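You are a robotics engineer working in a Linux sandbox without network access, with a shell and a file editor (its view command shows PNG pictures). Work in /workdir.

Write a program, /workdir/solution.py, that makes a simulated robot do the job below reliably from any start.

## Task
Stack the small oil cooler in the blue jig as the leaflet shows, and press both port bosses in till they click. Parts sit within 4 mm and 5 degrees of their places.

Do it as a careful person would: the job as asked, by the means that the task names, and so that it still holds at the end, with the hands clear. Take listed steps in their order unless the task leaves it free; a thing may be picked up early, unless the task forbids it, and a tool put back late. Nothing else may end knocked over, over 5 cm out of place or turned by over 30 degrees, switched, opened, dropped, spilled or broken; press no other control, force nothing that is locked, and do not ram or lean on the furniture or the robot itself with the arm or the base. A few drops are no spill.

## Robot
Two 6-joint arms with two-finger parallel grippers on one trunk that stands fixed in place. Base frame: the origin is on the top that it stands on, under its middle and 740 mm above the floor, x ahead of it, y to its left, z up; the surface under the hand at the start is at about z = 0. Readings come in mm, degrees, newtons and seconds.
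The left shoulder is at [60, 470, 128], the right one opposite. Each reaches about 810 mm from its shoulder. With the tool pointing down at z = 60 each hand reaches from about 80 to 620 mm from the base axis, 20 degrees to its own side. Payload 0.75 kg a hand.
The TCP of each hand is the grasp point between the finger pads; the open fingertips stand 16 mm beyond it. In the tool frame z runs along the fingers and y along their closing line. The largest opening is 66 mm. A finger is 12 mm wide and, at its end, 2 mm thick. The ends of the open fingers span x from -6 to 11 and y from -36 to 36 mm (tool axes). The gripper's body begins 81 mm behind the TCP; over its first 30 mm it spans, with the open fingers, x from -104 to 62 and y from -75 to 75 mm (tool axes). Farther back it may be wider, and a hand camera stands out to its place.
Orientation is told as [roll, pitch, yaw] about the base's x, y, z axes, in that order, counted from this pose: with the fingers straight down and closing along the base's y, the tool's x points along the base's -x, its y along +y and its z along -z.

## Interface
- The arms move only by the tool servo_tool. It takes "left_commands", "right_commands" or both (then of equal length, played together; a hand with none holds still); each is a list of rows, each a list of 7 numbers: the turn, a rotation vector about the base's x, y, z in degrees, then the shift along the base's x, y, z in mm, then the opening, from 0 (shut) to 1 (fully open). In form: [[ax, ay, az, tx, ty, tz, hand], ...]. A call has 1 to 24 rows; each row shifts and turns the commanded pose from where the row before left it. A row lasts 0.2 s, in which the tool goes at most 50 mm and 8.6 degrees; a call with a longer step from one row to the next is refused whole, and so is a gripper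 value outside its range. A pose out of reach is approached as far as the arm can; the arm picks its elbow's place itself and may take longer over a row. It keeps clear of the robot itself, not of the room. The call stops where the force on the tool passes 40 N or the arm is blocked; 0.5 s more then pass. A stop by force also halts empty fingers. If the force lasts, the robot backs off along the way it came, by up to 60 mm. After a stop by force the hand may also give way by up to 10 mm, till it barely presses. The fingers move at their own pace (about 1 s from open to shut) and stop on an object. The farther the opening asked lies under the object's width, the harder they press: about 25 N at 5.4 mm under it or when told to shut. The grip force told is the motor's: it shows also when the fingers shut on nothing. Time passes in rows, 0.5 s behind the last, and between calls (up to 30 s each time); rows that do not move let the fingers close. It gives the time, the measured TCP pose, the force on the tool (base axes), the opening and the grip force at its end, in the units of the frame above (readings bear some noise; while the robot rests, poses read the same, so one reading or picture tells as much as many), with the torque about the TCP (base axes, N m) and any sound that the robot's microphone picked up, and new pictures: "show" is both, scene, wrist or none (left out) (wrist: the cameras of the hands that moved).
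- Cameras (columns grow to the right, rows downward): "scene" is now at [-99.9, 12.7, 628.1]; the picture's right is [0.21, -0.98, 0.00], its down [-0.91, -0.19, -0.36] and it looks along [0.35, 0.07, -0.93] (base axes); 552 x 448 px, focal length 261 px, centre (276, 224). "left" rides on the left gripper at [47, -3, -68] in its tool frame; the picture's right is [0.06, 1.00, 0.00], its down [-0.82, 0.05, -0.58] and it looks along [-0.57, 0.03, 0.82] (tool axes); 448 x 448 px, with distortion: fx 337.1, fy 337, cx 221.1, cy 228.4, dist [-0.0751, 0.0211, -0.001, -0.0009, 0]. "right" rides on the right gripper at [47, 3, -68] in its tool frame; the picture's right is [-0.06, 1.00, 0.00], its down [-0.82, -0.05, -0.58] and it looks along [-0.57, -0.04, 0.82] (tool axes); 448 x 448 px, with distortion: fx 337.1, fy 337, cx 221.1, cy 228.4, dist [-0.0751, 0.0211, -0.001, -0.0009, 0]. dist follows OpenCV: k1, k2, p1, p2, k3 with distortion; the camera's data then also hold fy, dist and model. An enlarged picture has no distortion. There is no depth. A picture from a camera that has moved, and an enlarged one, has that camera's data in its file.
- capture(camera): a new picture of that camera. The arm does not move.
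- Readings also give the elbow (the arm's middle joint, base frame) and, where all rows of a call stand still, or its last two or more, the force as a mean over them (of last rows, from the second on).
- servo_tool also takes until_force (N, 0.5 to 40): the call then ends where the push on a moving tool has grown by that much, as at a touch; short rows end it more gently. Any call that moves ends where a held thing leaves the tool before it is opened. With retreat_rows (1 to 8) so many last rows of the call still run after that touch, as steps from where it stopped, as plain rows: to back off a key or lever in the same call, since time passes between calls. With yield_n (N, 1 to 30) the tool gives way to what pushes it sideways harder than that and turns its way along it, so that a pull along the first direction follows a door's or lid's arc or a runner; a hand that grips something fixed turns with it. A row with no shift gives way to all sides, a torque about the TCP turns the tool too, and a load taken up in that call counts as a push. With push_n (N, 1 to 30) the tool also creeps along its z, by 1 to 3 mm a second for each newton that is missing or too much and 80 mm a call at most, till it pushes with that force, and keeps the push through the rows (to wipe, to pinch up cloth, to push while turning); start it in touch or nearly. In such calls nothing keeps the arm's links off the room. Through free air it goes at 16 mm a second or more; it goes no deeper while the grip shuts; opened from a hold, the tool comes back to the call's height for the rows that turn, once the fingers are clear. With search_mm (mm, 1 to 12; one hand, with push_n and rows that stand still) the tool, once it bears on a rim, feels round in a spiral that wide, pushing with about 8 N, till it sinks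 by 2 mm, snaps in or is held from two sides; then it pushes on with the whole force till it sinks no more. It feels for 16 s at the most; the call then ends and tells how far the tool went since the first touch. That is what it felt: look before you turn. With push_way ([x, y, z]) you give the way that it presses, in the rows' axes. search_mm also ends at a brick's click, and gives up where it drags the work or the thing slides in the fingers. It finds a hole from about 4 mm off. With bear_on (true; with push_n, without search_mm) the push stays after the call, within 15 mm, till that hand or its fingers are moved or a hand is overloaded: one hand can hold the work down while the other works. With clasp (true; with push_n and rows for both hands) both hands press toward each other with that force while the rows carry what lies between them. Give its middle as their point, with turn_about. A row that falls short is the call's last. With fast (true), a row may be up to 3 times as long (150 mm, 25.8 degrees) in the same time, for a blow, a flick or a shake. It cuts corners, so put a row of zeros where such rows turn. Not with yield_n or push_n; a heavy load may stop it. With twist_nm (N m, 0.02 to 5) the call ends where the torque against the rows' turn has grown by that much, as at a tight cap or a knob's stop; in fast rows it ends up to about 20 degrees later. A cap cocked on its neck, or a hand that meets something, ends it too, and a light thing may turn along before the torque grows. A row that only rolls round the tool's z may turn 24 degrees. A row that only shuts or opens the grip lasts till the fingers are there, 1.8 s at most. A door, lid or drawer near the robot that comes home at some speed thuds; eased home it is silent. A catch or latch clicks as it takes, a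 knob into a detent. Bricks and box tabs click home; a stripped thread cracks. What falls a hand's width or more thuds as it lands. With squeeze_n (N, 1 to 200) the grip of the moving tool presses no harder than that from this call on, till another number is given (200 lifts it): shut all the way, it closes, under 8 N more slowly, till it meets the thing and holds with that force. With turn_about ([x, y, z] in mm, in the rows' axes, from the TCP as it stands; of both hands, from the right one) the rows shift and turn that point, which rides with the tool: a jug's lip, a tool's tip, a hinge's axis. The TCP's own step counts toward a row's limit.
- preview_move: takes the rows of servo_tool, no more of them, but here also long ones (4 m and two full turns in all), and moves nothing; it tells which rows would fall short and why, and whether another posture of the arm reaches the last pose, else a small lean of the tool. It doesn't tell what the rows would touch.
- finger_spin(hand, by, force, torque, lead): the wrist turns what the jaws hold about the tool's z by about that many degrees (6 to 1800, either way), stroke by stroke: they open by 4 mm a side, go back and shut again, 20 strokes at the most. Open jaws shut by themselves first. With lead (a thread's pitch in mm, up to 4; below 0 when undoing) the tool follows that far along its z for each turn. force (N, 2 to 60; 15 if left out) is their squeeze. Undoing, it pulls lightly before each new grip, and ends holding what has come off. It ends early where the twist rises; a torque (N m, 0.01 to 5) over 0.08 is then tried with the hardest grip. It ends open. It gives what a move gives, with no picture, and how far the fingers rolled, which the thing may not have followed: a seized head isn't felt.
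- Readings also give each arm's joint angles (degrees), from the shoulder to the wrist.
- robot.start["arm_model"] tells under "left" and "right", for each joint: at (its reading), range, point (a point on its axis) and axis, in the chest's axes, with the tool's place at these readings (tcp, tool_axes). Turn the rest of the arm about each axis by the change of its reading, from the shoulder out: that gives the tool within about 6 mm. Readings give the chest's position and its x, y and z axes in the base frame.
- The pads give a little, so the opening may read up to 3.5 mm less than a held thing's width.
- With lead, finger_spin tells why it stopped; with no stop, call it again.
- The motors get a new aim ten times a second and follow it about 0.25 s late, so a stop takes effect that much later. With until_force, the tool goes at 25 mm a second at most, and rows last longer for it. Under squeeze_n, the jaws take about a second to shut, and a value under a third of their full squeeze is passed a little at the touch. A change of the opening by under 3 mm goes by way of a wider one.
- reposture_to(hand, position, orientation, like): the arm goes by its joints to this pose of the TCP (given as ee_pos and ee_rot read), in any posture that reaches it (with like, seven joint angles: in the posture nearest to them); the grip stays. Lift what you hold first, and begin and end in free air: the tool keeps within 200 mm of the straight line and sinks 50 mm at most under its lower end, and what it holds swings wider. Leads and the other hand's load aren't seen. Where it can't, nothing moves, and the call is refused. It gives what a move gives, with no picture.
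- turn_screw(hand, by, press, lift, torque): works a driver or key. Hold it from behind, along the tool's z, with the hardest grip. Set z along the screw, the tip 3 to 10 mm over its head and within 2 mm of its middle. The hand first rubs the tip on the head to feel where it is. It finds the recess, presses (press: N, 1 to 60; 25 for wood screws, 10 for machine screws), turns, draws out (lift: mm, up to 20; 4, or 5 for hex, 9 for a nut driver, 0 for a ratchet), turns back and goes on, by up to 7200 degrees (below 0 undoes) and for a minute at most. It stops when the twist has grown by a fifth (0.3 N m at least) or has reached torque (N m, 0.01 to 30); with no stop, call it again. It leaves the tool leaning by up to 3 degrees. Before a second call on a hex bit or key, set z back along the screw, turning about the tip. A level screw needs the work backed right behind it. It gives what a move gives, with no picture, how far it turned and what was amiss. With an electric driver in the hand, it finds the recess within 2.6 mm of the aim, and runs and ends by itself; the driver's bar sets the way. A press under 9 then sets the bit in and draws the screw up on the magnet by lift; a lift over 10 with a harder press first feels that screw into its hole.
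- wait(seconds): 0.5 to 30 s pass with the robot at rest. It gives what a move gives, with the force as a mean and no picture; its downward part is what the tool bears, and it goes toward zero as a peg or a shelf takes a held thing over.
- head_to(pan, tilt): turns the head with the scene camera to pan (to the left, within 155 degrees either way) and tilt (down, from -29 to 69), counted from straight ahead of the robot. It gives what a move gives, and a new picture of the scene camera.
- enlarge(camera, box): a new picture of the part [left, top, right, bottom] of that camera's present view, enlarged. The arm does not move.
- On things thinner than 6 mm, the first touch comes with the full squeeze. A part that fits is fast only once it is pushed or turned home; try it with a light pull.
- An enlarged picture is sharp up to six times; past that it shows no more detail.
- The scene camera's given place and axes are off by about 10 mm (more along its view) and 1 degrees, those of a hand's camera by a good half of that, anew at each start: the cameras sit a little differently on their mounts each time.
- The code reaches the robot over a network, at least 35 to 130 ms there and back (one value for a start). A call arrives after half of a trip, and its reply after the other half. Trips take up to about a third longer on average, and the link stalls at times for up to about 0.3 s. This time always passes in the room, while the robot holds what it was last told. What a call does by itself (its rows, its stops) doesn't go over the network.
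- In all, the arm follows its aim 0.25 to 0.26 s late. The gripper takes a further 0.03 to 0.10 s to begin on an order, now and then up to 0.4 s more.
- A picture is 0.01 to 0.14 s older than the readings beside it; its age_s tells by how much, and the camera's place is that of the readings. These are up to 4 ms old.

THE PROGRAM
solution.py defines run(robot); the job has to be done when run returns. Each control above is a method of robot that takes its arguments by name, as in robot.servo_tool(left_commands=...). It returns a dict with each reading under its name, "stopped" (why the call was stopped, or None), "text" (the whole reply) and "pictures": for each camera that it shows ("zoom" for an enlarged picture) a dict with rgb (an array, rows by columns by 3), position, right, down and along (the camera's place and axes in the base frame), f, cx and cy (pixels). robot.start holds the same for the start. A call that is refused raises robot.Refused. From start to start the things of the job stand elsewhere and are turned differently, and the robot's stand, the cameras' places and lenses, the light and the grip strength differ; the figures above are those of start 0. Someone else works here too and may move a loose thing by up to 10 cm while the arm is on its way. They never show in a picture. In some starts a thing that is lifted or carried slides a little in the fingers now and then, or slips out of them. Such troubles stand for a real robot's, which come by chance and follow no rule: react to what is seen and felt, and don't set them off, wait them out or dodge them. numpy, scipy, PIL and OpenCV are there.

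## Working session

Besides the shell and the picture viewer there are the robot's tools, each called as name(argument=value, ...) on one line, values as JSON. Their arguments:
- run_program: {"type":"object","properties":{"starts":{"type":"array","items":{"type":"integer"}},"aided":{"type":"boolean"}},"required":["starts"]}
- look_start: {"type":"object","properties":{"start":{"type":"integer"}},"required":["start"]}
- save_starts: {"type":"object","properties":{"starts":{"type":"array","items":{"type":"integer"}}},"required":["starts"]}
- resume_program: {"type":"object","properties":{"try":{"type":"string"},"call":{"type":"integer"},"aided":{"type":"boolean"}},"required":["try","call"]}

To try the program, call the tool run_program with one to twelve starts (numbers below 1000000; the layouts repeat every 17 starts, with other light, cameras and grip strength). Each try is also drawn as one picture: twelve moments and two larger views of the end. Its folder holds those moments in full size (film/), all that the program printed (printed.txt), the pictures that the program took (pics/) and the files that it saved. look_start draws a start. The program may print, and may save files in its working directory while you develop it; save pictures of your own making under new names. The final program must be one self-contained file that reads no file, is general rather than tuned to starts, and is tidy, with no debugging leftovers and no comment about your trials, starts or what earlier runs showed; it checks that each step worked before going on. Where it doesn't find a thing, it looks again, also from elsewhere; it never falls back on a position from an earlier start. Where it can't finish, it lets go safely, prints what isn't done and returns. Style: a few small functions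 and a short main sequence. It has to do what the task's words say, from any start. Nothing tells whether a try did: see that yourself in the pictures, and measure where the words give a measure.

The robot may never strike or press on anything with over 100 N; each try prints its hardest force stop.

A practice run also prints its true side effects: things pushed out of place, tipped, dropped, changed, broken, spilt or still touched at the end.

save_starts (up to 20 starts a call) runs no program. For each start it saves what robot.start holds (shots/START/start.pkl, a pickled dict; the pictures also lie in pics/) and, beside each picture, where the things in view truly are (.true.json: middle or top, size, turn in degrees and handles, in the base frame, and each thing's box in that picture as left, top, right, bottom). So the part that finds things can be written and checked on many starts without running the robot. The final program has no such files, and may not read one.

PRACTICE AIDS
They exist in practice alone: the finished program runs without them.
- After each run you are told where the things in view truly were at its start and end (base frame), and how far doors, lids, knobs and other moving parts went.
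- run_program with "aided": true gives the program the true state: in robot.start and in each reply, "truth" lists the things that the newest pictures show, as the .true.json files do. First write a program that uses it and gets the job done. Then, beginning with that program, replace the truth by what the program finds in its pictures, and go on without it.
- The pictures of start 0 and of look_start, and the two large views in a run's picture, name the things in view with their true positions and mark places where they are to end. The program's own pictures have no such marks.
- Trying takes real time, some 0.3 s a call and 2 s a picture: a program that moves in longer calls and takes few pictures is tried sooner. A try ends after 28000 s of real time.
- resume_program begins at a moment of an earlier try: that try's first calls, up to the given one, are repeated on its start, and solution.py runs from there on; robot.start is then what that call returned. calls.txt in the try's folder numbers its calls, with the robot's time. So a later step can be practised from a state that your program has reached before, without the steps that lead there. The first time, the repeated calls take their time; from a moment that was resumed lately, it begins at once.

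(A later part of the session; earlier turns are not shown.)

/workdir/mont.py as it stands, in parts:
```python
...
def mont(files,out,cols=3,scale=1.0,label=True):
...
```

```bash
cd /workdir; cat src/i_act.py src/j_main.py src/x_dbg.py; cat dg.sh dg.py ed.py
```

```text
# ---------------------------------------------------------------- looking and picking

def park(bench, hand):
    hand.opening = FULL_GAP
    if not hand.parked:
        travel(bench, hand, pose(320, hand.points[0, 1], 260, ry=15) @ DOWN)
    hand.parked = True


def stand_back(bench, hand):
    """Takes the hand out of the head camera's view of the jig."""
    roll = hand.joints[5]
    joints = hand.joints_for(pose(240, 0.68 * hand.points[0, 1], 280) @ DOWN)
    travel(bench, hand, hand.tool_at(np.r_[joints[:5], roll]))


def tie(hand, thing, share, seen):
    """Ties the hand's readings to a thing that its camera has seen at some pose."""
    if share < (0.35 if thing.shape in (JIG, TUBE_RACK, FIN_RACK) else 0.5):
        raise Trouble(f"the {hand.side} hand does not see the {thing.name} where it was")
    hand.correct(seen, thing.pose)


def visit(bench, hand, thing, yaw):
    """Takes the hand to where its camera sees the whole of a thing, unless it has been there before."""
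    if hand.work_at(thing):
        return
    shape = bench.outline(thing)
    middle = apply(thing.pose, (0, 0, shape.edges[:, 2].mean()))
    for turn, pitch, distance in itertools.product((0, 35, -35, 180), (-10, 0, -25, 15, -40), (2.3, 2.9)):
        sight = hand.eye[:3, 3] + (distance + shape.size[0] / 400) * (TIP - hand.eye[:3, 3])
        tool = pose(*middle, rz=yaw + turn) @ pose(ry=-pitch) @ DOWN @ pose(*-sight)
        joints = posture(hand, tool)
        if (joints is not None and clearance(apply(tool, hand.outside()), ROBOT + bench.solids()) > 25
                and robot_allows(hand, sweep([hand.joints, joints], 30))):
            travel(bench, hand, tool)
            return tie(hand, thing, *locate(shape, thing.pose, [hand.view()], 40, 7, hand.solids() + bench.solids(thing),
                                            (8, 3, 3), lifts=(-12, 0, 12)))
    raise Trouble(f"the {hand.side} hand gets no view of the {thing.name}")


def slide_out(bench, thing):
    """The shortest slide that frees a part which lies close in at an arm's base."""
    def cost(shift):
        corners = apply(thing.pose, thing.shape.corners) + shift
        near = np.linalg.norm(corners[:, None, :2] - BASES, axis=2).min()
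        return np.linalg.norm(shift) + 5 * max(0, 128 - near) + 5 * max(0, 6 - clearance(corners, bench.solids(thing)))

    if thing.rack or thing.pose[2, 3] > 5:
        return np.zeros(3)
    return min(cloud(range(-48, 49, 8), range(-48, 49, 8), [0]), key=cost)


def pick(bench, way):
    thing, hand, base = way.thing, way.hand, way.thing.rack or way.thing
    hand.opening = FULL_GAP
    visit(bench, hand, base, yaw_of(thing.pose))
    tool, slide = thing.pose @ way.grasp @ leaning(way.lean), slide_out(bench, thing)
    depth = thing.shape.size[2] - apply(way.grasp, TIP)[2]
    travel(bench, hand, raised(tool, depth + 45))
    hand.move(raised(tool, depth + 18))
    about = raised(thing.pose, thing.shape.size[2])
    view = hand.view(apply(about, cloud((-35, 35), (-35, 35), [0])) if thing.shape is BOSS else None)
    seen, share, _ = bench.fit_group(base, view, hand.solids(), about, (5, 5, 4, 1, 1, 2))
    tie(hand, base, share, seen @ inv(about) @ base.pose)
    hand.opening = opening_for(thing.shape)
    hand.move(raised(tool, depth + 6), 60)
    hand.settle(raised(tool, depth + 6), TIP, (1.5, 1.5, 4, 1, 1, 1))
    hand.move(tool, 60)
    hand.settle(tool, TIP, (1, 1, 1.2, 0.8, 0.8, 0.8))
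    hand.grip(0)
    dbg(hand, 'gripped')
    if abs(hand.gap - thing.shape.size[1] + 1) > 4:
        raise Trouble(f"the fingers missed the {thing.name}")
    hand.thing, before = thing, thing.pose
    hand.hold = inv(hand.tool @ leaning(-way.lean)) @ before
    thing.lay(None)
    if slide.any():
        hand.move(pose(*slide[:2], 2) @ hand.tool, 40, free=False)
    track = hand.straight(raised(hand.tool, 28), 50)
    hand.follow(track + hand.straight(raised(hand.tool, max(CARRY - before[2, 3], 40)), 150, track[-1]))
    dbg(hand, 'lifted')
    see_held(bench, hand, close_view(hand), (2, 1, 2, 1, 2.5, 1))


# ---------------------------------------------------------------- placing

SLIPS = (2, 1, 2.3, 1, 5, 9), (4, 1, 5, 1, 3, 3)        # how far a part may turn, or slide, in the fingers
NUDGES = (0, 0), (0, 0), (0.7, 0.8), (-0.7, -0.8), (0.7, -0.8), (-0.7, 0.8)      # the aim's offset at each try


def see_held(bench, hand, view, *spreads):
    """Measures how the part sits in the fingers, by wider searches where the first fits badly; gives the covariance."""
    thing, pads = hand.thing, pose(*apply(inv(hand.hold), PAD))
    guess, eye, solids = hand.load @ pads, apply(inv(hand.load), view.camera[:3, 3]), hand.solids() + bench.solids()
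    best, doubt = 0.35, covariance(spreads[0])
    for spread, shape in itertools.product(spreads, thing.shape.twins):
        if best < 0.75:
            m, share, left = fit(moved(inv(pads), shape.outline(eye)), guess, view, solids, [s @ pads for s in shape.solids], spread)
            if share > best + 0.06:
                best, doubt, thing.shape = share, left, shape
                hand.hold = inv(hand.tool) @ shape.sharpen(m @ inv(pads), view)
    lever = np.eye(6)
    lever[:3, 3:] = np.cross(np.eye(3), pads[:3, 3]) * DEG
    return lever @ doubt @ lever.T


def close_view(hand):
    """The hand's picture, enlarged to the held part and what is next to it."""
    shape = hand.thing.shape
    return hand.view(apply(hand.load, shape.corners + (24, 10, 0) * np.sign(shape.corners)))


def measure(bench, hand, spread, slips=()):
    """Finds where the held part is over the jig, by the hand's camera and, where it can tell, by the head's."""
    view, small = hand.view(), hand.thing.shape in (FIN, TURNED_FIN, BOSS)
    doubt = see_held(bench, hand, close_view(hand) if small else view, (1, 0.5, 1, 0.5, 1, 0.5), *slips)
    shape, load = hand.thing.shape, hand.load
    seen, share, rest = bench.fit_group(bench.cover if shape is BOSS else bench.jig, view,
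                                        hand.solids() + [s @ inv(load) for s in shape.solids], load, spread)
    if share > 0.35:
        hand.correct(seen, load)
    if small:
        return
    doubt += (rest if share > 0.35 else covariance(spread)) + covariance((0.4, 0.4, 0.4, 0.2, 0.2, 0.2))
    load, view = hand.load, bench.zoom_on(shape, hand.load, 25 if shape is COVER else 15)
    seen, share, _ = fit(shape.outline(apply(inv(load), view.camera[:3, 3])), load, view,
                         hand.solids(True) + bench.solids(), shape.solids, doubt)
    if share > 0.45:
        hand.correct(load, seen)
    if shape is COVER:
        blocking = hand.solids(True) + [s @ inv(hand.load) for s in shape.solids]
        seen, share, _ = bench.fit_group(bench.header, view, blocking, bench.header.pose, (2, 1, 0.1, 0.1, 0.1, 0.4))
        if share > 0.5:
            bench.header.lay(seen, bench.jig)


def align(bench, hand, goal):
    """Brings the held part to the pose that goal gives, measuring anew till it is seen there."""
    allowed = np.array((1, 1, 2, 0.9, 0.9, 1.2))
    for _ in range(4):
        hand.settle(goal() @ inv(hand.hold), hand.hold[:3, 3], 0.75 * allowed)
        measure(bench, hand, (1.2, 1.2, 1, 0.4, 0.4, 0.4))
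        dbg(hand, 'hover', goal())
        if abs(offset(hand.load, goal()) / allowed).max() < 1:
            break


def lower(hand, seat, height, speed=25):
    """Lowers the held part to a height over its seat; gives the height that it has got to."""
    hand.move(raised(seat, height) @ inv(hand.hold), speed, free=False)
    dbg(hand, f'lowered {height}', seat)
    return (hand.load - seat)[2, 3]


def enter(hand, seat, entry):
    """Feeds the part into the mouth of its seat; tells whether it went in. A boss has to be heard to snap home."""
    if hand.thing.shape is BOSS:
        hand.sounds = ""
        return any(lower(hand, seat, height) is not None and "snap" in hand.sounds for height in (0, -4, -8))
    return any(lower(hand, seat, entry - depth) < max(entry - 4, 2) for depth in (8, 14))


def let_go(hand, m, rack, clear):
    """Leaves the held part at a pose, and draws the fingers up to a height."""
    hand.grip(opening_for(hand.thing.shape))
    hand.thing.lay(m, rack)
    hand.thing = None
    hand.move(raised(hand.tool, clear - apply(hand.tool, TIP)[2]), 80)


def place(bench, way, step):
    thing, hand = way.thing, way.hand

    def seat(height=0.0, nudge=(0, 0)):
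        return step.support.pose @ pose(*nudge, height) @ step.seat @ pose(rz=way.turn)

    hand.work_at(bench.jig)
    above = seat(way.height - seat()[2, 3])
    travel(bench, hand, above @ inv(hand.hold))
    see_held(bench, hand, close_view(hand), (1, 0.5, 1, 0.5, 1, 0.5), *SLIPS)
    hand.settle(above @ inv(hand.hold), hand.hold[:3, 3], (2.5, 2.5, 4, 2, 2, 2))
    for attempt, nudge in enumerate(NUDGES):
        hand.move(seat(step.entry + 14) @ inv(hand.hold))
        measure(bench, hand, (4, 4, 3, 1.2, 1.2, 1.5), SLIPS if attempt else ())
        dbg(hand, 'first', seat(step.entry + 14))
        hand.move(seat(step.entry + 4, nudge) @ inv(hand.hold), 60)
        align(bench, hand, lambda: seat(step.entry + 4, nudge))
        if enter(hand, seat(0, nudge), step.entry):
            break
    else:
        raise Trouble(f"the {thing.name} does not go in")
    if thing.shape is not BOSS:
        lower(hand, seat(), step.drop or -2, 50)
    let_go(hand, seat(), bench.jig, seat(max(thing.shape.size[2], step.entry) + 20)[2, 3])


def set_down(bench, hand, m):
    """Stands the held part on the table, feeling for it."""
    travel(bench, hand, raised(m, 60) @ inv(hand.hold))
    lower(hand, m, 14, 80)
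    hand.settle(raised(m, 14) @ inv(hand.hold), hand.hold[:3, 3], (3, 3, 2, 1, 1, 3))
    for height in range(10, -15, -3):
        if lower(hand, m, height) > height + 2.5:
            break
    let_go(hand, level(hand.load), None, hand.thing.shape.size[2] + 50)


def check(bench, hand, thing):
    stand_back(bench, hand)
    seat = thing.pose
    share, seen = locate(thing.shape, seat, [bench.zoom_on(thing.shape, seat)], 8, 2, bench.solids(thing), (0.5, 0.5, 0.5), 0.7)
    note(thing.name, 'placed', round(share, 2), twist(inv(seat) @ seen))
    if thing.shape in (TANK, HEADER, COVER) and share > 0.6:
        thing.lay(level(seen, seat[2, 3]), bench.jig)


# ---------------------------------------------------------------- the job

# Parts to take one from, the thing that carries its seat, the seat on that, the height of the seat's mouth,
# and the height from which the part is let slide home by itself.
Step = namedtuple("Step", "things support seat entry drop", defaults=[0])


def steps(bench):
    """The leaflet's steps. Tubes go in from the right and fins from the left, away from the hand that brings them."""
    yield Step([bench.tank], bench.jig, pose(z=JIG_FLOOR), 16)
    left = np.sign(bench.tank.pose[1, 0])
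    for things, places in ((bench.tubes, TUBE_SLOTS), (bench.plates, PLATE_SLOTS)):
        for x in places:
            yield Step(things, bench.tank, pose(left * x, 0, 30 - SLOT_DEPTH), SLOT_DEPTH)
    for x in FIN_GAPS:
        yield Step(bench.fins, bench.tank, pose(-left * x, 0, 30), 94, 28)
    yield Step([bench.header], bench.tank, pose(z=110), 14)
    yield Step([bench.cover], bench.header, pose(z=HEADER_FLOOR), 6)
    for x in PORTS:
        yield Step(bench.bosses, bench.cover, pose(x, 0, 32 - SPIGOT), SPIGOT)


def get_ready(bench, hands, hand):
    """Gets the other hand out of the way, and this one to know the jig."""
    for other in hands:
        if other is not hand:
            park(bench, other)
    outward = (bench.jig.pose[1, 0] < 0) == (hand.side == "left")
    visit(bench, hand, bench.jig, yaw_of(bench.jig.pose) + (0 if outward else 180))


def fit_in(bench, hands, step):
    things = sorted([t for t in step.things if t.rack is not bench.jig], key=lambda t: t.pose[1, 3])
    way = choose(bench, hands, things[::max(1, len(things) - 1)], raised(step.support.pose @ step.seat, step.drop))
    if not way:
        raise Trouble(f"no hand can take the {things[0].name} to its place")
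    note('==', way.thing.name, way.hand.side, -twist(way.grasp @ DOWN)[4].round(), apply(way.grasp, PAD), *way[3:])
    get_ready(bench, hands, way.hand)
    pick(bench, way)
    place(bench, way, step)
    check(bench, way.hand, way.thing)


def way_when_stacked(bench, hands, boss):
    """How a boss would get to the ports once the stack stands."""
    bench.things.append(Thing("stack", STACK, HERE, bench.jig))
    ways = all(choose(bench, hands, [boss], bench.jig.pose @ pose(x, 0, 160.1)) for x in PORTS)
    bench.things.pop()
    return ways


def move_aside(bench, hands, boss):
    """Moves a boss that the stack would shut in to the nearest free spot."""
    old = boss.pose
    spots = [pose(*spot) for spot in cloud(range(-20, 361, 20), range(-340, 341, 20), [0])
             if clearance(spot[None] + (0, 0, 5), ROBOT + bench.solids(boss)) > 50]
    for spot in sorted(spots, key=lambda spot: np.linalg.norm(spot - old))[:40:2]:
        boss.lay(spot)
        served = way_when_stacked(bench, hands, boss)
        boss.lay(old)
        way = served and choose(bench, hands, [boss], spot)
        if way:
            note('== aside', way.hand.side, twist(old), twist(spot))
            get_ready(bench, hands, way.hand)
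            pick(bench, way)
            return set_down(bench, way.hand, spot @ pose(rz=way.turn))


def recover(bench, hands):
    """Frees the hands after a mishap, and looks anew for the loose parts."""
    for hand in hands:
        if not hand.parked:
            if hand.thing and hand.gap > hand.thing.shape.size[1] - 6:
                raise Trouble(f"the {hand.thing.name} is still in the hand")
            hand.thing = None
            hand.grip(FULL_GAP)
            hand.move(raised(hand.tool, max(10, 190 - apply(hand.tool, TIP)[2])), 80, free=False)
            park(bench, hand)
    loose = [t for t in bench.loose if not t.rack]
    missing = bench.find(loose, bench.overview()) + [t for t in bench.things if t.local is None]
    note('recovered', [t.name for t in missing], [twist(t.pose)[[0, 1, 5]] for t in loose if t.local is not None])
    for hand, thing in itertools.product(hands, loose):
        hand.fixes.pop(thing, None)
    if missing:
        raise Trouble(f"the {missing[0].name} is lost")


def persist(bench, hands, action, *what):
    """Does something, and after a mishap sorts things out and tries again."""
    for _ in range(3):
        try:
            return action(bench, hands, *what)
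        except Trouble as trouble:
            note('!! trouble', trouble)
            recover(bench, hands)
    action(bench, hands, *what)


def prepare(robot):
    bench, hands = Bench(robot), [Hand(robot, side) for side in ("left", "right")]
    for hand in hands:
        park(bench, hand)
        note(hand.find_fingers())
    note('missing', [t.name for t in bench.survey()])
    note(*[f"{t.name}{twist(t.pose)[[0, 1, 5]].round()}" for t in bench.known() if not t.rack])
    for boss in bench.bosses:
        if not way_when_stacked(bench, hands, boss):
            persist(bench, hands, move_aside, boss)
    return bench, hands


def run(robot):
    bench, hands = prepare(robot)
    for i, step in enumerate(steps(bench)):
        checkpoint(bench, hands, i)
        persist(bench, hands, fit_in, step)
    for hand in hands:
        park(bench, hand)
    note('ALL DONE')

# ---- development only
import sys,os,pickle,time,traceback,io; sys.path.insert(0,'/workdir')
from explib import Log
np.set_printoptions(precision=1,suppress=True,linewidth=200)
_log=open('log.txt','w'); _n=[0]; _rb=[None]
def note(*a):
    print(len(_rb[0].log)-1 if _rb[0] else '',*a,file=_log,flush=True)
def dbg(hand,tag,want=None):
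    r=hand.reply; s=hand.side
    note(tag,'t',r['time'],'gap',hand.gap,'F',r[s+'_wrist_force'],*(() if want is None else ('err',twist(inv(want)@hand.load))),'fix',hand.shift,hand.bias[3:],hand.sounds)
os.makedirs('fits',exist_ok=True); os.makedirs('state',exist_ok=True)
_refine,_locate,_scan,_fit=refine,locate,scan,fit; _depth=[0]
def _save(kind,edges,guess,m,share,views,solids,own,extra,sd=''):
    _n[0]+=1; v=views[0]; who=sys._getframe(2).f_code.co_name
    note(f'  fit{_n[0]:03d}',who,round(share,2),twist(inv(guess)@m),sd)
    pickle.dump(dict(kind=kind,who=who,edges=np.float32(edges),guess=guess,m=m,share=share,solids=np.float32(solids),own=own,extra=extra,png=cv2.imencode('.jpg',v.rgb,[cv2.IMWRITE_JPEG_QUALITY,98,cv2.IMWRITE_JPEG_SAMPLING_FACTOR,cv2.IMWRITE_JPEG_SAMPLING_FACTOR_444])[1],camera=v.camera,focal=v.focal,centre=v.centre,dist=v.dist),open(f'fits/{_n[0]:03d}.pkl','wb'))
def refine(edges,guess,views,solids=(),own=(),*a,**k):
    r=_refine(edges,guess,views,solids,own,*a,**k)
    if not _depth[0] and sys._getframe(1).f_code.co_name not in('<listcomp>','find_fingers'): _save('refine',edges,guess,r[0],r[1],views,solids,own,(a,k))
    return r
def fit(edges,guess,view,solids,own,spread):
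    _depth[0]+=1; r=_fit(edges,guess,view,solids,own,spread); _depth[0]-=1
    if not _depth[0]: _save('fit',edges,guess,r[0],r[1],[view],solids,own,spread,np.sqrt(np.diag(r[2])))
    return r
def locate(shape,guess,views,span,turn,solids=(),*a,**k):
    _depth[0]+=1; r=_locate(shape,guess,views,span,turn,solids,*a,**k); _depth[0]-=1
    if not _depth[0]: _save('locate',shape.edges,guess,r[1],r[0],views,solids,shape.solids,(span,turn,a,k))
    return r
def scan(*a,**k):
    _depth[0]+=1; r=_scan(*a,**k); _depth[0]-=1; note('scan',a[0].size,[round(float(s),2) for s in np.sort([s for s,m in r])[::-1][:3]]); return r
def _named(): return {k:v for k,v in globals().items() if isinstance(v,Shape) or k in('Bench','Hand','Thing','View')}
class _P(pickle.Pickler):
    def persistent_id(s,o):
        if o is _rb[0]: return 'robot'
        if isinstance(o,(Shape,type)):
            for k,v in s.names.items():
                if v is o: return k
class _U(pickle.Unpickler):
    def persistent_load(s,k): return _rb[0] if k=='robot' else globals()[k]
def checkpoint(bench,hands,tag):
    bench.whole.lab=bench.whole.slopes=None
    p=_P(open(f'state/{tag}.pkl','wb')); p.names=_named(); p.dump((bench,hands)); note('checkpoint',tag)
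def restore(run,tag): return _U(open(f'/workdir/runs/{run}/state/{tag}.pkl','rb')).load()
_run=run
def run(robot):
    _rb[0]=rb=Log(robot); rb.note=note; t=time.process_time()
    try: _run(rb)
    except Exception: note(traceback.format_exc()); print(traceback.format_exc()[-300:])
    note('cpu',round(time.process_time()-t)); rb.save()
#!/bin/bash
# dg.sh run : one line per part
python3 /workdir/dg.py "$@"
import sys,glob,re
def digest(d,full):
    out=[]; cur=None; t0=0
    for l in open(d+'/log.txt'):
        w=l.split()
        if len(w)<2: 
            continue
        if w[1]=='==':
            name=re.sub(r' ?(strip|plate|tank)','',' '.join(w[2:]).split('[')[0]).replace(' left ','L').replace(' right ','R').replace('.0','').replace(' ','').replace('-0','0')
            cur=[name,0,'']; out.append(cur)
        elif w[1]=='first' and cur: cur[1]+=1
        elif 'placed' in w and cur:
            i=w.index('placed'); v=[float(x) for x in re.findall(r'-?\d+\.?\d*',' '.join(w[i+1:]))]
            if v[0]<0.6 or abs(v[1])>1.6 or abs(v[2])>2.5 or full: cur[2]+=f'<{v[0]:.2f} {v[1]:.1f} {v[2]:.1f}>'
        elif w[1]=='!!':
            s=' '.join(w[2:])
            if s.startswith('heard'): s=s[7:]
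            out.append([f'\n   !!{w[0]} '+s[:110] if s!='snap' else 'snap',0,''])
        elif w[1] in('recovered','ALL','cpu') or 'Trouble' in l[:30] or 'Error' in w[0] or 'Refused' in w[0] or (w[1]=='missing' and len(w[2])>2): out.append(['\n   '+l.strip()[:200] if w[1] not in('cpu','ALL') else ' '.join(w),0,''])
    print(d.split('/')[-1],' '.join(n+(f'x{k}' if k>1 else '')+s for n,k,s in out))
full='full' in sys.argv
for a in sys.argv[1:]:
    for d in sorted(glob.glob(f'/workdir/runs/{a}*'),key=lambda d:(d.split('_')[0],int(d.split('start')[-1]))): digest(d,full)
def sub(f,a,b,n=1):
    p='/workdir/src/'+f; s=open(p).read(); assert a in s,(f,a); open(p,'w').write(s.replace(a,b,n))
def swap(f,name,new):
    """replace a def (top-level or method) by new text"""
    import re
    p='/workdir/src/'+f; s=open(p).read()
    m=re.search(r'^( *)def '+name+r'\(',s,re.M); assert m,(f,name); ind=len(m.group(1))
    lines=s[m.start():].split('\n'); k=1
    while k<len(lines) and (not lines[k].strip() or len(lines[k])-len(lines[k].lstrip())>ind): k+=1
    while not lines[k-1].strip(): k-=1
    open(p,'w').write(s[:m.start()]+'\n'.join(([new.strip('\n')] if new.strip() else [])+lines[k if new.strip() else k+(1 if ind else 2):]))
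```

View /workdir/start0/pics/000_scene.png

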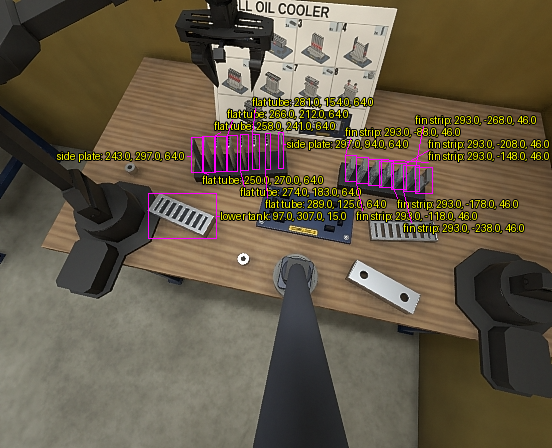

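```bash
cd /workdir; cat explib.py fits.py tmp/off.py tmp/pl.py; ls runs | tail -12; ls runs/026_start7 runs/026_start7/pics | head -30; ./dg.sh 026; nproc; free -g
```

```text
import numpy as np, json, pickle, time
from scipy.spatial.transform import Rotation as Rot
R0=np.diag([-1.,1,-1])
def rpy(r,p,y): return Rot.from_euler('xyz',[r,p,y],degrees=True).as_matrix()@R0
class Log:
    def __init__(s,robot):
        s.robot=robot; s.log=[('start',{},s.strip(robot.start))]; s.last=robot.start; s.Refused=robot.Refused; s.start=robot.start
    def strip(s,r):
        r=dict(r)
        if 'pictures' in r: r['pictures']={c:{k:v for k,v in p.items() if k!='rgb'} for c,p in r['pictures'].items()}
        return r
    def __getattr__(s,name):
        def f(**kw):
            t=time.time()
            r=getattr(s.robot,name)(**kw)
            q=s.strip(r); q['real']=time.time()-t
            s.log.append((name,kw,q))
            if 'left_ee_pos' in r: s.last=r
            for l in r.get('text','').split('\n'):
                if 'note' in s.__dict__ and any(w in l for w in ('leant','heard','stopped in','out of reach, app')): s.note('!!',l[:200])
            return r
        return f
    def save(s): pickle.dump(s.log,open('log.pkl','wb'))
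class Arm:
    def __init__(s,rb,side):
        s.rb=rb; s.side=side; s.p,s.R=s.read(); s.g=1
    def read(s):
        r=s.rb.last
        return np.array(r[s.side+'_ee_pos']), rpy(*r[s.side+'_ee_rot'])
    def go(s,p=None,R=None,g=None,step=30,hold=1,**kw):
        p=s.p if p is None else np.array(p,float); R=s.R if R is None else R; g=s.g if g is None else g
        d=p-s.p; w=Rot.from_matrix(R@s.R.T).as_rotvec(degrees=True)
        n=int(max(1,np.ceil(np.linalg.norm(d)/step),np.ceil(np.linalg.norm(w)/8)))
        rows=[[*map(float,w/n),*map(float,d/n),g]]*n+[[0,0,0,0,0,0,g]]*hold
        for i in range(0,len(rows),24):
            r=s.rb.servo_tool(**{s.side+'_commands':rows[i:i+24]},**kw)
            if r['stopped']: print('STOP',r['stopped']); break
        s.p,s.R,s.g=p,R,g
        return r
    def show(s,tag=''):
        p,R=s.read(); r=s.rb.last
        print(tag,s.side,'cmd',s.p.round(1),'err',(p-s.p).round(1),Rot.from_matrix(R@s.R.T).as_rotvec(degrees=True).round(1),'F',r[s.side+'_wrist_force'],'q',r[s.side+'_joint angles'],'gap',r[s.side+'_finger_gap'])
import sys
from dev import *
globals().update(load('a_geom','b_vision'))
from mont import mont
def getfit(run,n):
    d=pickle.load(open(glob.glob(f'runs/{run}*/fits/{n:03d}.pkl')[0] if '/' not in run else f'{run}/fits/{n:03d}.pkl','rb'))
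    v=View(dict(rgb=cv2.imdecode(d['png'],1),f=d['focal'][0],fy=d['focal'][1],cx=d['centre'][0]+.5,cy=d['centre'][1]+.5,dist=d['dist']),d['camera']); d['view']=v; d['solids']=list(np.float64(d['solids'])); return d
def show(d,s=1.0,m=None,edges=None,raw=False):
    m=d['m'] if m is None else m; v=d['view']; e=d['edges'] if edges is None else edges
    im=draw(v,moved(m,e)[:0 if raw else None],d['solids']+[x@inv(m) for x in d['own']],s)
    return im
if __name__=='__main__':
    raw='raw' in sys.argv; a=[x for x in sys.argv[1:] if x!='raw']; run='runs/'+a[0]; cols=int(a[1]); s=float(a[2]); ims=[]
    for n in a[3:]:
        if ':' in n: run,n=n.split(':'); run='runs/'+run
        for k in range(int(n.split('-')[0]),int(n.split('-')[-1])+1):
            d=getfit(run,k); im=show(d,s,raw=raw); cv2.putText(im,f"{k} {d['who']} {d['share']:.2f}",(4,16),0,.5,(0,255,255),1); ims.append(im)
    mont(ims,'tmp/a.png',cols)
import sys; sys.path.insert(0,'/workdir')
import pickle,glob,numpy as np
np.set_printoptions(precision=1,suppress=True,linewidth=200)
src=''.join(open(p).read() for p in sorted(glob.glob('/workdir/src/[a-w]_*.py')))
exec(compile(src,'sol','exec'),globals())
class RB:
    def preview_move(s,**k): return {'text':'ok'}
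_rb=RB()
class _U(pickle.Unpickler):
    def persistent_load(s,k): return _rb if k=='robot' else globals()[k]
def restore(run,tag): return _U(open(f'/workdir/runs/{run}/state/{tag}.pkl','rb')).load()
def note(*a): print(*a)
def dbg(*a): pass
exec(open('/workdir/tmp/lay.py').read())
import time
SV[5]['fins']=pose(275,-296,0,rz=110)
for n in [int(a) for a in sys.argv[1:]] or range(17):
    b,hands=layout(n); out=[]; t=time.time()
    out.append([way_when_stacked(b,hands,x) for x in b.bosses]); out.append(round(time.time()-t))
    for step in steps(b):
        things = sorted([t for t in step.things if t.rack is not b.jig], key=lambda t: t.pose[1, 3]); seat=step.support.pose@step.seat
        w = choose(b, hands, things[::max(1, len(things) - 1)], raised(seat, step.drop))
        if w:
            thing,hand,grasp,lean,turn,height=w; g=apply(grasp,PAD)
            out.append(f"{thing.name[:2]}{hand.side[0].upper()}{-twist(grasp @ DOWN)[4]:.0f}"+(f"z{g[2]:.0f}" if thing.shape in(TUBE,PLATE) and g[2]>77 else '')+(f"x{g[0]:.0f}" if abs(g[0])>1 else '')+(f'/{lean}' if lean else ''))
            for h in hands: h.parked=h is not hand
        else: thing=things[0]; turn=0; out.append(f'**{thing.name}**')
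        thing.lay(seat@pose(rz=turn),b.jig)
    print(n,round(time.time()-t),*out,flush=True)
018_start8
019_start8
020_start8
021_start8
022_start8
023_start8
024_start8
025_start2
026_start2
026_start4
026_start7
026_start8
runs/026_start7:
calls.txt
film
film.png
fits
log.pkl
log.txt
pics
printed.txt
solution.py
state

runs/026_start7/pics:
000_left.json
000_left.png
000_right.json
000_right.png
000_scene.json
000_scene.png
003_left.json
003_left.png
007_right.json
007_right.png
008_scene.json
008_scene.png
009_zoom.json
009_zoom.png
010_zoom.json
010_zoom.png
011_zoom.json
026_start2 lowerL10 tube1L10 tube2L20 tube3L20 tube4L10 tube5L10 tube6L0 side1L30 side2L0 fin7R10 fin6R0 fin5R0x2 fin4R0 fin3R20 fin2R20 fin1R30<0.86 -1.7 -0.9> headerR0 upperR0 boss2R30<0.45 0.8 -0.2> snap boss1L0x2<0.49 1.6 0.4> snap 738 ALL DONE 738 cpu 77
026_start4 lowerL0 tube1L10 tube6L20 tube5L20 tube2L10 tube3L10 tube4L10 side1L30<0.90 2.5 -1.0> side2L0 fin7R10 fin6R0<0.93 0.3 3.7> fin5R0 fin4R0 fin3R0 fin1R0<0.57 0.2 0.6> fin2R0<0.86 -1.7 -0.3> headerR-10 upperR0 boss2L20x3<0.46 1.2 0.9> snap boss1L20<0.45 0.5 0.8> snap 822 ALL DONE 822 cpu 77
026_start7 asideL 
   !!31 trouble the left hand does not see the boss 2 where it was 
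   39 recovered [] [array([  8.6, 254.9,  75.5]), array([ 148.4, -251.9,   83.5]), array([  27.3, -158.3,  122.6]), array([ 74.8, 107.9,  -0. ]), array([318.1, 148.9,  -0. ])] asideL lowerL0 tube1L0 tube2L0 tube3L0 tube4L0 tube5L0 tube6L0 side1L10 side2L0<0.92 -2.0 -0.4> fin1R30<0.44 7.7 -7.2> 
   !!375 thud, thud fin2R20 fin3R20<0.94 -0.3 5.5> fin4R20 fin7R10<0.93 0.4 3.2> fin6R10 fin5R0<0.51 -8.7 -7.1> headerR10 
   !!562 the right upper arm leant on something, up to 41 N 
   !!562 stopped in row 6 (right hand): the arm was blocked (upper arm on something outside); the commanded pose is now 
   !!562 trouble the right arm did not get there: stopped in row 6 (right hand): the arm was blocked (upper arm on some 
   !!563 the right upper arm leant on something, up to 15 N 
   569 recovered [] [array([ 148.4, -251.9,   83.5]), array([  27.3, -158.4,  122.6]), array([ 74.8, 107.9,  -0. ]), array([319.7, 139. ,  -0. ])] headerR10 
   !!573 the right upper arm leant on something, up to 34 N 
   !!573 stopped in row 19 (right hand): the arm was blocked (upper arm on something outside); the commanded pose is no 
   !!573 trouble the right arm did not get there: stopped in row 19 (right hand): the arm was blocked (upper arm on som 
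   !!574 the right upper arm leant on something, up to 10 N 
   !!575 the right upper arm leant on something, up to 32 N 
   !!577 the right upper arm leant on something, up to 32 N 
   580 recovered [] [array([ 148.4, -251.9,   83.5]), array([  27.2, -158.4,  122.6]), array([319.7, 139. ,  -0. ]), array([ 74.8, 107.9,  -0. ])] headerR10 
   !!584 the right upper arm leant on something, up to 37 N 
   !!584 stopped in row 19 (right hand): the arm was blocked (upper arm on something outside); the commanded pose is no 
   !!584 trouble the right arm did not get there: stopped in row 19 (right hand): the arm was blocked (upper arm on som 
   !!585 the right upper arm leant on something, up to 12 N 
   !!586 the right upper arm leant on something, up to 36 N 
   !!588 the right upper arm leant on something, up to 34 N 
   591 recovered [] [array([ 148.4, -251.8,   83.5]), array([  27.3, -158.3,  122.6]), array([ 74.8, 107.9,  -0. ]), array([319.7, 139. ,  -0. ])] headerR10 
   !!595 the right upper arm leant on something, up to 36 N 
   !!595 stopped in row 19 (right hand): the arm was blocked (upper arm on something outside); the commanded pose is no 
   raise Trouble(f"the {self.side} arm did not get there: {self.reply['stopped'] or 'out of reach'}") 
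   <run_path>.Trouble: the right arm did not get there: stopped in row 19 (right hand): the arm was blocked (upper arm on something outside); the commanded pose is now the measured one 595 cpu 96
026_start8 asideL lowerL0<0.59 -0.5 0.0> tube1L10 tube2L10x2 tube3L10 tube4L0 tube5L0 tube6L0 side1L20 side2L0<0.90 -3.7 -0.8> fin1R20<0.43 9.3 -7.2> fin7R10 fin6R10 fin5R10x2 fin4R0 fin3R0 fin2R0<0.53 -9.4 -7.4> headerR0 upperR0 boss2L10<0.49 0.8 0.8> snap boss1L0<0.49 0.7 0.5> snap 720 ALL DONE 720 cpu 86
2
               total        used        free      shared  buff/cache   available
Mem:               3           0           3           0           0           3
Swap:              0           0           0
```

```bash
cd /workdir; cat tmp/lay.py; cat mont.py dev.py | head -60; python3 - <<'E'
import cv2
from mont import mont
ims=[cv2.imread(f'runs/026_start{k}/pics/008_scene.png')[...,::-1] for k in (2,4,7,8)]
mont(ims,'tmp/a.png',2)
E
```

```text
exec(open('/workdir/tmp/off.py').read())
SV=pickle.load(open('/workdir/tmp/sv.pkl','rb'))
def layout(n):
    st=pickle.load(open(f'/workdir/shots/{n}/start.pkl','rb'))
    rb=RB(); rb.start=st
    b=Bench(rb); hands=[Hand(rb,s) for s in('left','right')]
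    r=SV[n]
    for t,k in ((b.jig,'jig'),(b.tank,'tank'),(b.header,'head'),(b.cover,'cover'),(b.bosses[0],'b1'),(b.bosses[1],'b2'),(b.racks[0],'rack'),(b.racks[1],'fins')): t.lay(level(r[k]))
    j=b.jig.pose; b.leaflet.lay(level(j)@pose(0,LEAFY.get(n,315)))
    return b,hands
LEAFY={}
if __name__=='__main__' and 'show' in sys.argv:
  for n in range(17):
    b,h=layout(n)
    print(n,*[f"{t.name.split()[0]}({t.pose[0,3]:.0f},{t.pose[1,3]:.0f},{yaw_of(t.pose):.0f})" for t in [b.jig,*b.loose,*b.racks]])
  for run in ('017_start8','017_start2','017_start14','017_start15'):
    b,h=restore(run,0); print(run,twist(inv(b.jig.pose)@b.leaflet.pose),twist(b.leaflet.pose))
import sys,cv2,numpy as np,os
def mont(files,out,cols=3,scale=1.0,label=True):
    ims=[]
    for f in files:
        im=cv2.imread(f) if isinstance(f,str) else f
        im=cv2.resize(im,None,fx=scale,fy=scale,interpolation=cv2.INTER_CUBIC if scale>1 else cv2.INTER_AREA)
        if label and isinstance(f,str): cv2.putText(im,os.path.basename(f)[:-4],(4,16),0,0.5,(0,255,255),1)
        ims.append(im)
    h=max(i.shape[0] for i in ims); w=max(i.shape[1] for i in ims)
    ims=[cv2.copyMakeBorder(i,0,h-i.shape[0],0,w-i.shape[1],0) for i in ims]
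    while len(ims)%cols: ims.append(ims[0]*0)
    cv2.imwrite(out,np.vstack([np.hstack(ims[i:i+cols]) for i in range(0,len(ims),cols)]))
if __name__=='__main__':
    mont(sys.argv[4:],sys.argv[1],int(sys.argv[2]),float(sys.argv[3]))
import json,glob,os,pickle,numpy as np,cv2
np.set_printoptions(precision=2,suppress=True,linewidth=200)
def loadpic(f):
    d=json.load(open(f[:-4]+'.json')); d['rgb']=cv2.imread(f)[:,:,::-1].copy(); d['file']=f; return d
def pics(run): return sorted(glob.glob(run+'/pics/*.png'))
def load(*names):
    g={}
    for n in names: exec(compile(open(f'/workdir/src/{n}.py').read(),f'/workdir/src/{n}.py','exec'),g)
    return {k:v for k,v in g.items() if not k.startswith('__')}
def draw(view,edges,solids=(),s=2,col=(0,255,0),im=None):
    if im is None: im=cv2.resize(view.rgb[:,:,::-1],None,fx=s,fy=s,interpolation=cv2.INTER_CUBIC)
    e,p,n=view.sight(edges,solids)
    for u in p: cv2.circle(im,tuple(np.int32(((u+.5)*s-.5)*16)),12,col,-1,cv2.LINE_AA,4)
    return im
def rectify(view,m,z,hx,hy,s=6):
    X,Y=np.meshgrid(-hx+np.arange(2*hx*s)/s,hy-np.arange(2*hy*s)/s)
    P=np.stack([X,Y,X*0+z],-1)@m[:3,:3].T+m[:3,3]
    u=view.project(P).astype('f4'); im=cv2.remap(view.rgb[:,:,::-1],u,None,cv2.INTER_CUBIC)
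    for k in range(-hx//10*10,hx,10):
        cv2.line(im,((k+hx)*s,0),((k+hx)*s,8),(0,255,0)); cv2.putText(im,str(k),((k+hx)*s-8,20),0,.35,(0,255,0))
    for k in range(-hy//10*10,hy,10):
        cv2.line(im,(0,(hy-k)*s),(8,(hy-k)*s),(0,255,0)); cv2.putText(im,str(k),(10,(hy-k)*s+4),0,.35,(0,255,0))
    return im
def pnp(view,P,U):
    K=np.array([[view.focal[0],0,view.centre[0]],[0,view.focal[1],view.centre[1]],[0,0,1]])
    ok,r,t=cv2.solvePnP(np.float64(P),np.float64(U),K,view.dist,flags=cv2.SOLVEPNP_SQPNP)
    m=np.eye(4); m[:3,:3]=cv2.Rodrigues(r)[0]; m[:3,3]=t.ravel(); return view.camera@m[ WARN:0@0.012] global loadsave.cpp:275 findDecoder imread_('runs/026_start2/pics/008_scene.png'): can't open/read file: check file path/integrity
Traceback (most recent call last):
  File "<stdin>", line 3, in <module>
TypeError: 'NoneType' object is not subscriptable
```

View /workdir/tmp/a.png

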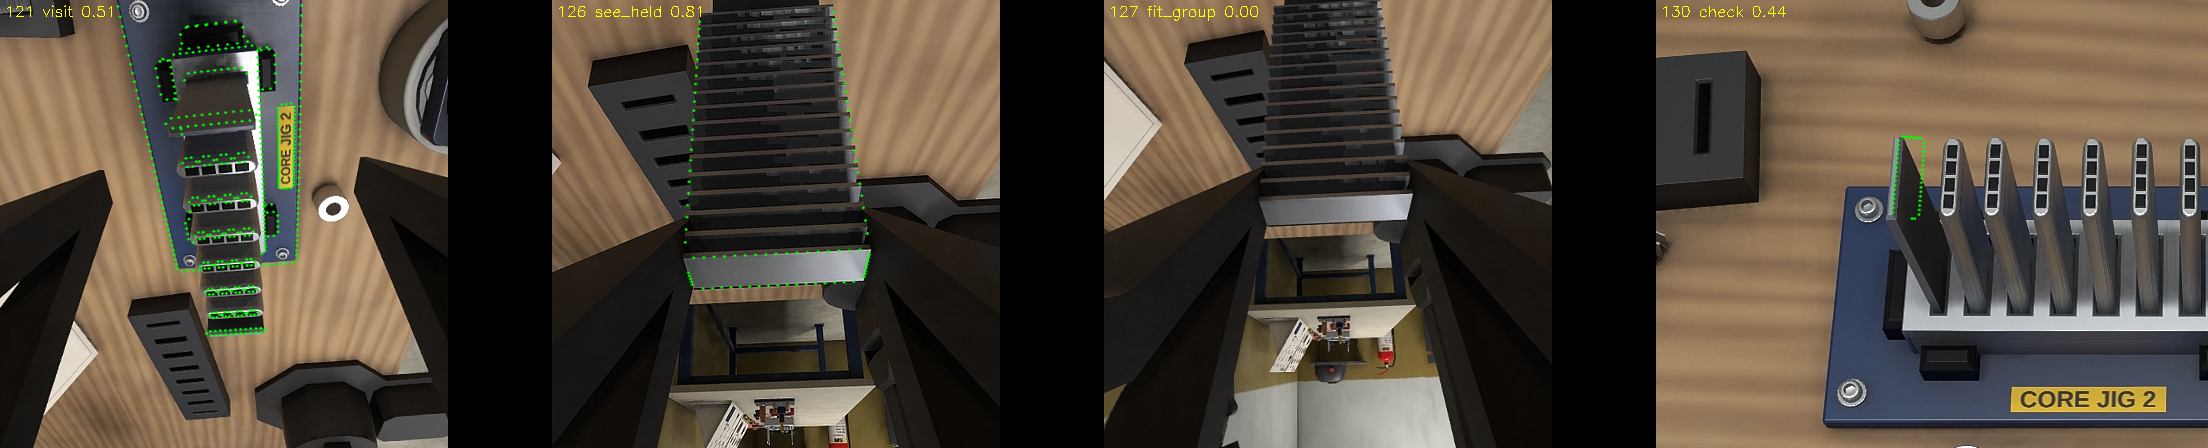

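```bash
cd /workdir; ls runs/*/pics/*_scene.png | grep -v 000_ | awk -F/ '{print $2,$4}' | sort -k1,1 -u | tail -40; python3 - <<'E'
import glob
from mont import mont
fs=[sorted(glob.glob(f'runs/026_start{k}/pics/*_scene.png'))[1] for k in (2,4,7,8)]
mont(fs,'tmp/a.png',2)
E
```

```text
015_start15 006_scene.png
016_start14 008_scene.png
016_start15 008_scene.png
017_start14 008_scene.png
017_start15 008_scene.png
017_start2 009_scene.png
017_start8 008_scene.png
026_start2 009_scene.png
026_start4 008_scene.png
026_start7 008_scene.png
026_start8 008_scene.png
```

View /workdir/tmp/a.png

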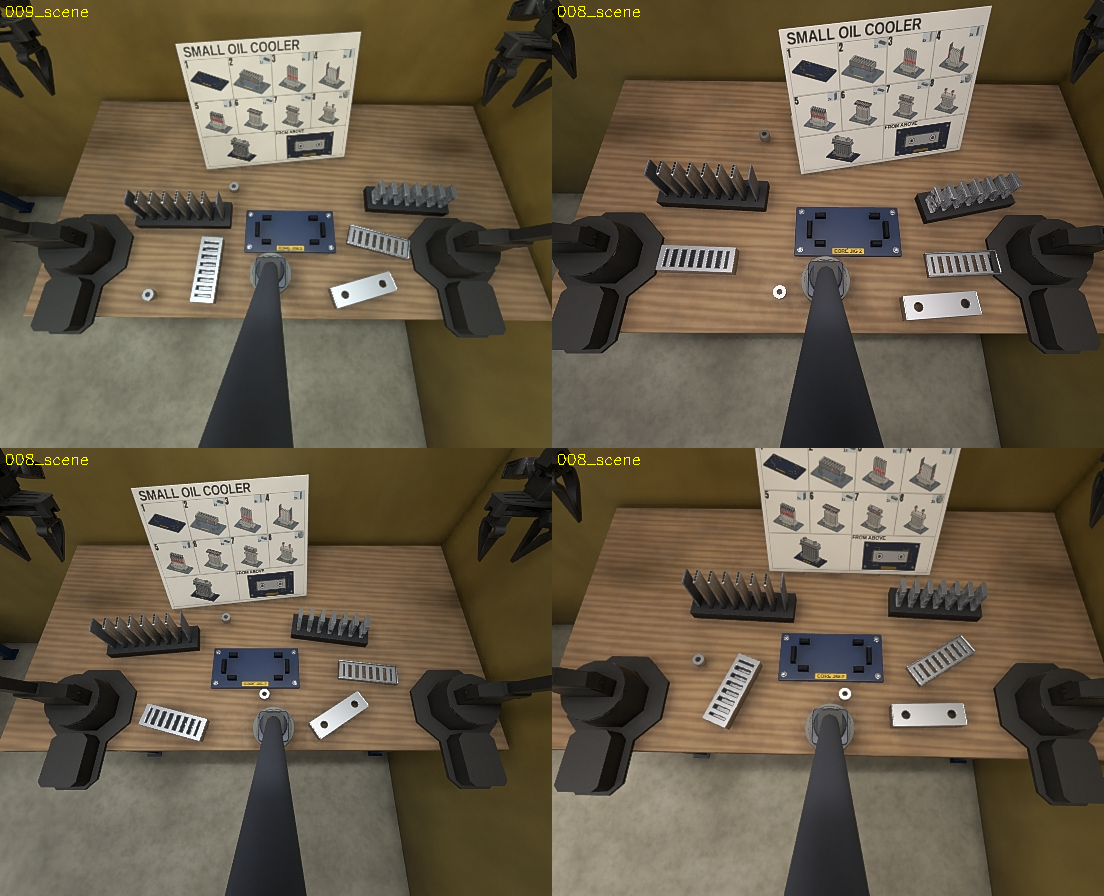

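```bash
cd /workdir; awk '$1>=352 && $1<=380' runs/026_start7/log.txt | cut -c1-210; echo; grep -n "== boss" runs/026_start4/log.txt; awk '$1>=700' runs/026_start4/log.txt | grep -E "hover|lowered|==|!!" | cut -c1-135
```

```text
354   fit123 fit_group 0.88 [-1.4 -2.2  0.6  0.  -0.1  0.2] [0.6 0.2 0.5 0.3 0.2 0.2]
357 gripped t 525.1 gap 34.8 F [2.2, 0.2, 3.6] fix [-11.9   6.2  -1.9] [-0.1 -1.5  3.3] 
358 lifted t 528.1 gap 34.8 F [-1.6, -0.7, -3.0] fix [-11.9   6.2  -1.9] [-0.1 -1.5  3.3] 
359   fit124 see_held 0.85 [ 0.3  0.2 -0.4  0.  -0.3  0.1] [0.8 0.3 0.5 0.4 1.2 0.9]
362   fit125 see_held 0.83 [ 0.  -0.  -0.1 -0.   0.   0. ] [0.6 0.2 0.4 0.3 0.8 0.5]
368   fit126 see_held 0.81 [ 0.  0. -0.  0. -0.  0.] [0.7 0.2 0.4 0.3 0.8 0.5]
368   fit127 fit_group 0.0 [0. 0. 0. 0. 0. 0.] [4.  4.  3.  1.2 1.2 1.5]
368 first t 538.5 gap 34.8 F [-0.1, -1.5, -0.8] err [-0.1  0.   0.3  0.1 -0.1  0. ] fix [-7.9 16.  -2. ] [-0.3  0.2  2.8] 
371   fit128 see_held 0.83 [-0. -0.  0. -0. -0.  0.] [0.6 0.2 0.4 0.3 0.8 0.5]
371   fit129 fit_group 0.0 [0. 0. 0. 0. 0. 0.] [1.2 1.2 1.  0.4 0.4 0.4]
371 hover t 540.6 gap 34.8 F [1.4, 8.5, 2.7] err [ 0.2 -0.1 -0.1 -0.2  0.   0. ] fix [-7.9 16.  -2. ] [-0.3  0.2  2.8] 
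372 lowered 86 t 543.0 gap 34.8 F [1.0, 4.1, 2.4] err [ 1.4 -0.1 90.3  0.1 -0.6 -0. ] fix [-7.9 16.  -2. ] [-0.3  0.2  2.8] 
373 lowered 80 t 544.8 gap 34.8 F [2.0, 5.0, 8.3] err [ 4.5  0.  90.  -0.1 -1.5 -0.2] fix [-7.9 16.  -2. ] [-0.3  0.2  2.8] 
374 lowered 28 t 547.8 gap 34.8 F [1.3, 5.0, 17.5] err [11.9 -1.2 72.4 -0.7 -5.4 -0.1] fix [-7.9 16.  -2. ] [-0.3  0.2  2.8] 
375 !! heard: thud, thud
379   fit130 check 0.44 [ 7.7 -7.2  0.   0.   0.   0.2] 
379 fin strip 1 placed 0.44 [ 7.7 -7.2  0.   0.   0.   0.2]
379 checkpoint 10
380 == fin strip 2 right 20.0 [ 0.  0. 73.] 0 180 152.0

385:708 == boss 2 left 20.0 [ 0.  0. 17.] 0 200 177.9987041085049
422:784 == boss 1 left 20.0 [ 0.  0. 17.] 0 160 195.99870410850485
708 == boss 2 left 20.0 [ 0.  0. 17.] 0 200 177.9987041085049
741 hover t 990.2 gap 25.2 F [-0.3, 0.4, -1.3] err [-0.1 -0.3  0.6 -0.1 -0.4  0. ] fix [ 0.1  5.9 -0.9] [ 0.4 -0.8 -3.2] 
742 lowered 0 t 992.3 gap 25.2 F [-0.2, -2.6, 6.3] err [ 3.2  0.8  6.8 -0.3 -1.   0. ] fix [ 0.1  5.9 -0.9] [ 0.4 -0.8 -3.2] 
743 lowered -4 t 994.1 gap 25.2 F [0.1, -1.1, 7.4] err [ 3.9  1.   6.8 -0.2 -1.5 -0. ] fix [ 0.1  5.9 -0.9] [ 0.4 -0.8 -3.2] 
744 lowered -8 t 996.2 gap 25.2 F [-0.2, -0.1, 9.5] err [ 4.8  0.5  6.8 -0.3 -2.  -0.2] fix [ 0.1  5.9 -0.9] [ 0.4 -0.8 -3.2] 
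751 hover t 1001.6 gap 25.2 F [-0.7, 3.9, -2.8] err [-0.3  0.1  0.2  0.1  0.   0.1] fix [-0.9  6.3 -1.2] [ 0.2 -0.7 -3.3] 
752 lowered 0 t 1004.2 gap 25.2 F [0.1, -7.2, 5.3] err [ 1.6 -0.7  6.6 -0.4 -0.9  0. ] fix [-0.9  6.3 -1.2] [ 0.2 -0.7 -3.3] 
753 lowered -4 t 1006.0 gap 25.2 F [-0.4, 1.1, 8.4] err [ 2.3 -0.7  6.2 -0.4 -1.5 -0.1] fix [-0.9  6.3 -1.2] [ 0.2 -0.7 -3.3] 
754 lowered -8 t 1007.8 gap 25.2 F [0.1, -2.7, 10.5] err [ 3.5 -1.   6.2 -0.5 -1.9 -0.2] fix [-0.9  6.3 -1.2] [ 0.2 -0.7 -3.3] 
762 hover t 1014.7 gap 25.2 F [-0.8, 4.8, -3.0] err [ 0.2 -0.1  0.7 -0.3  0.   0.1] fix [-1.4  6.6 -1.2] [ 0.1 -0.7 -3.4] 
763 lowered 0 t 1017.2 gap 25.2 F [-0.1, -2.8, 0.9] err [ 1.8 -0.1  2.3 -0.2 -0.7 -0.1] fix [-1.4  6.6 -1.2] [ 0.1 -0.7 -3.4] 
764 !! heard: snap
764 lowered -4 t 1018.9 gap 25.2 F [0.7, 0.4, 6.3] err [ 2.6 -0.6  0.8 -0.3 -1.1 -0.2] fix [-1.4  6.6 -1.2] [ 0.1 -0.7 -3.4] snap
784 == boss 1 left 20.0 [ 0.  0. 17.] 0 160 195.99870410850485
814 hover t 1069.9 gap 25.9 F [-1.2, 2.3, -0.7] err [ 0.2 -0.4  0.9 -0.  -0.3  0.2] fix [ 1.4  5.9 -1.7] [ 0.6 -0.4 -3.5] snap
815 !! heard: snap
815 lowered 0 t 1072.0 gap 25.9 F [0.8, -2.7, 5.0] err [ 0.8 -0.3  0.6 -0.1 -0.1 -0.1] fix [ 1.4  5.9 -1.7] [ 0.6 -0.4 -3.5] snap
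```

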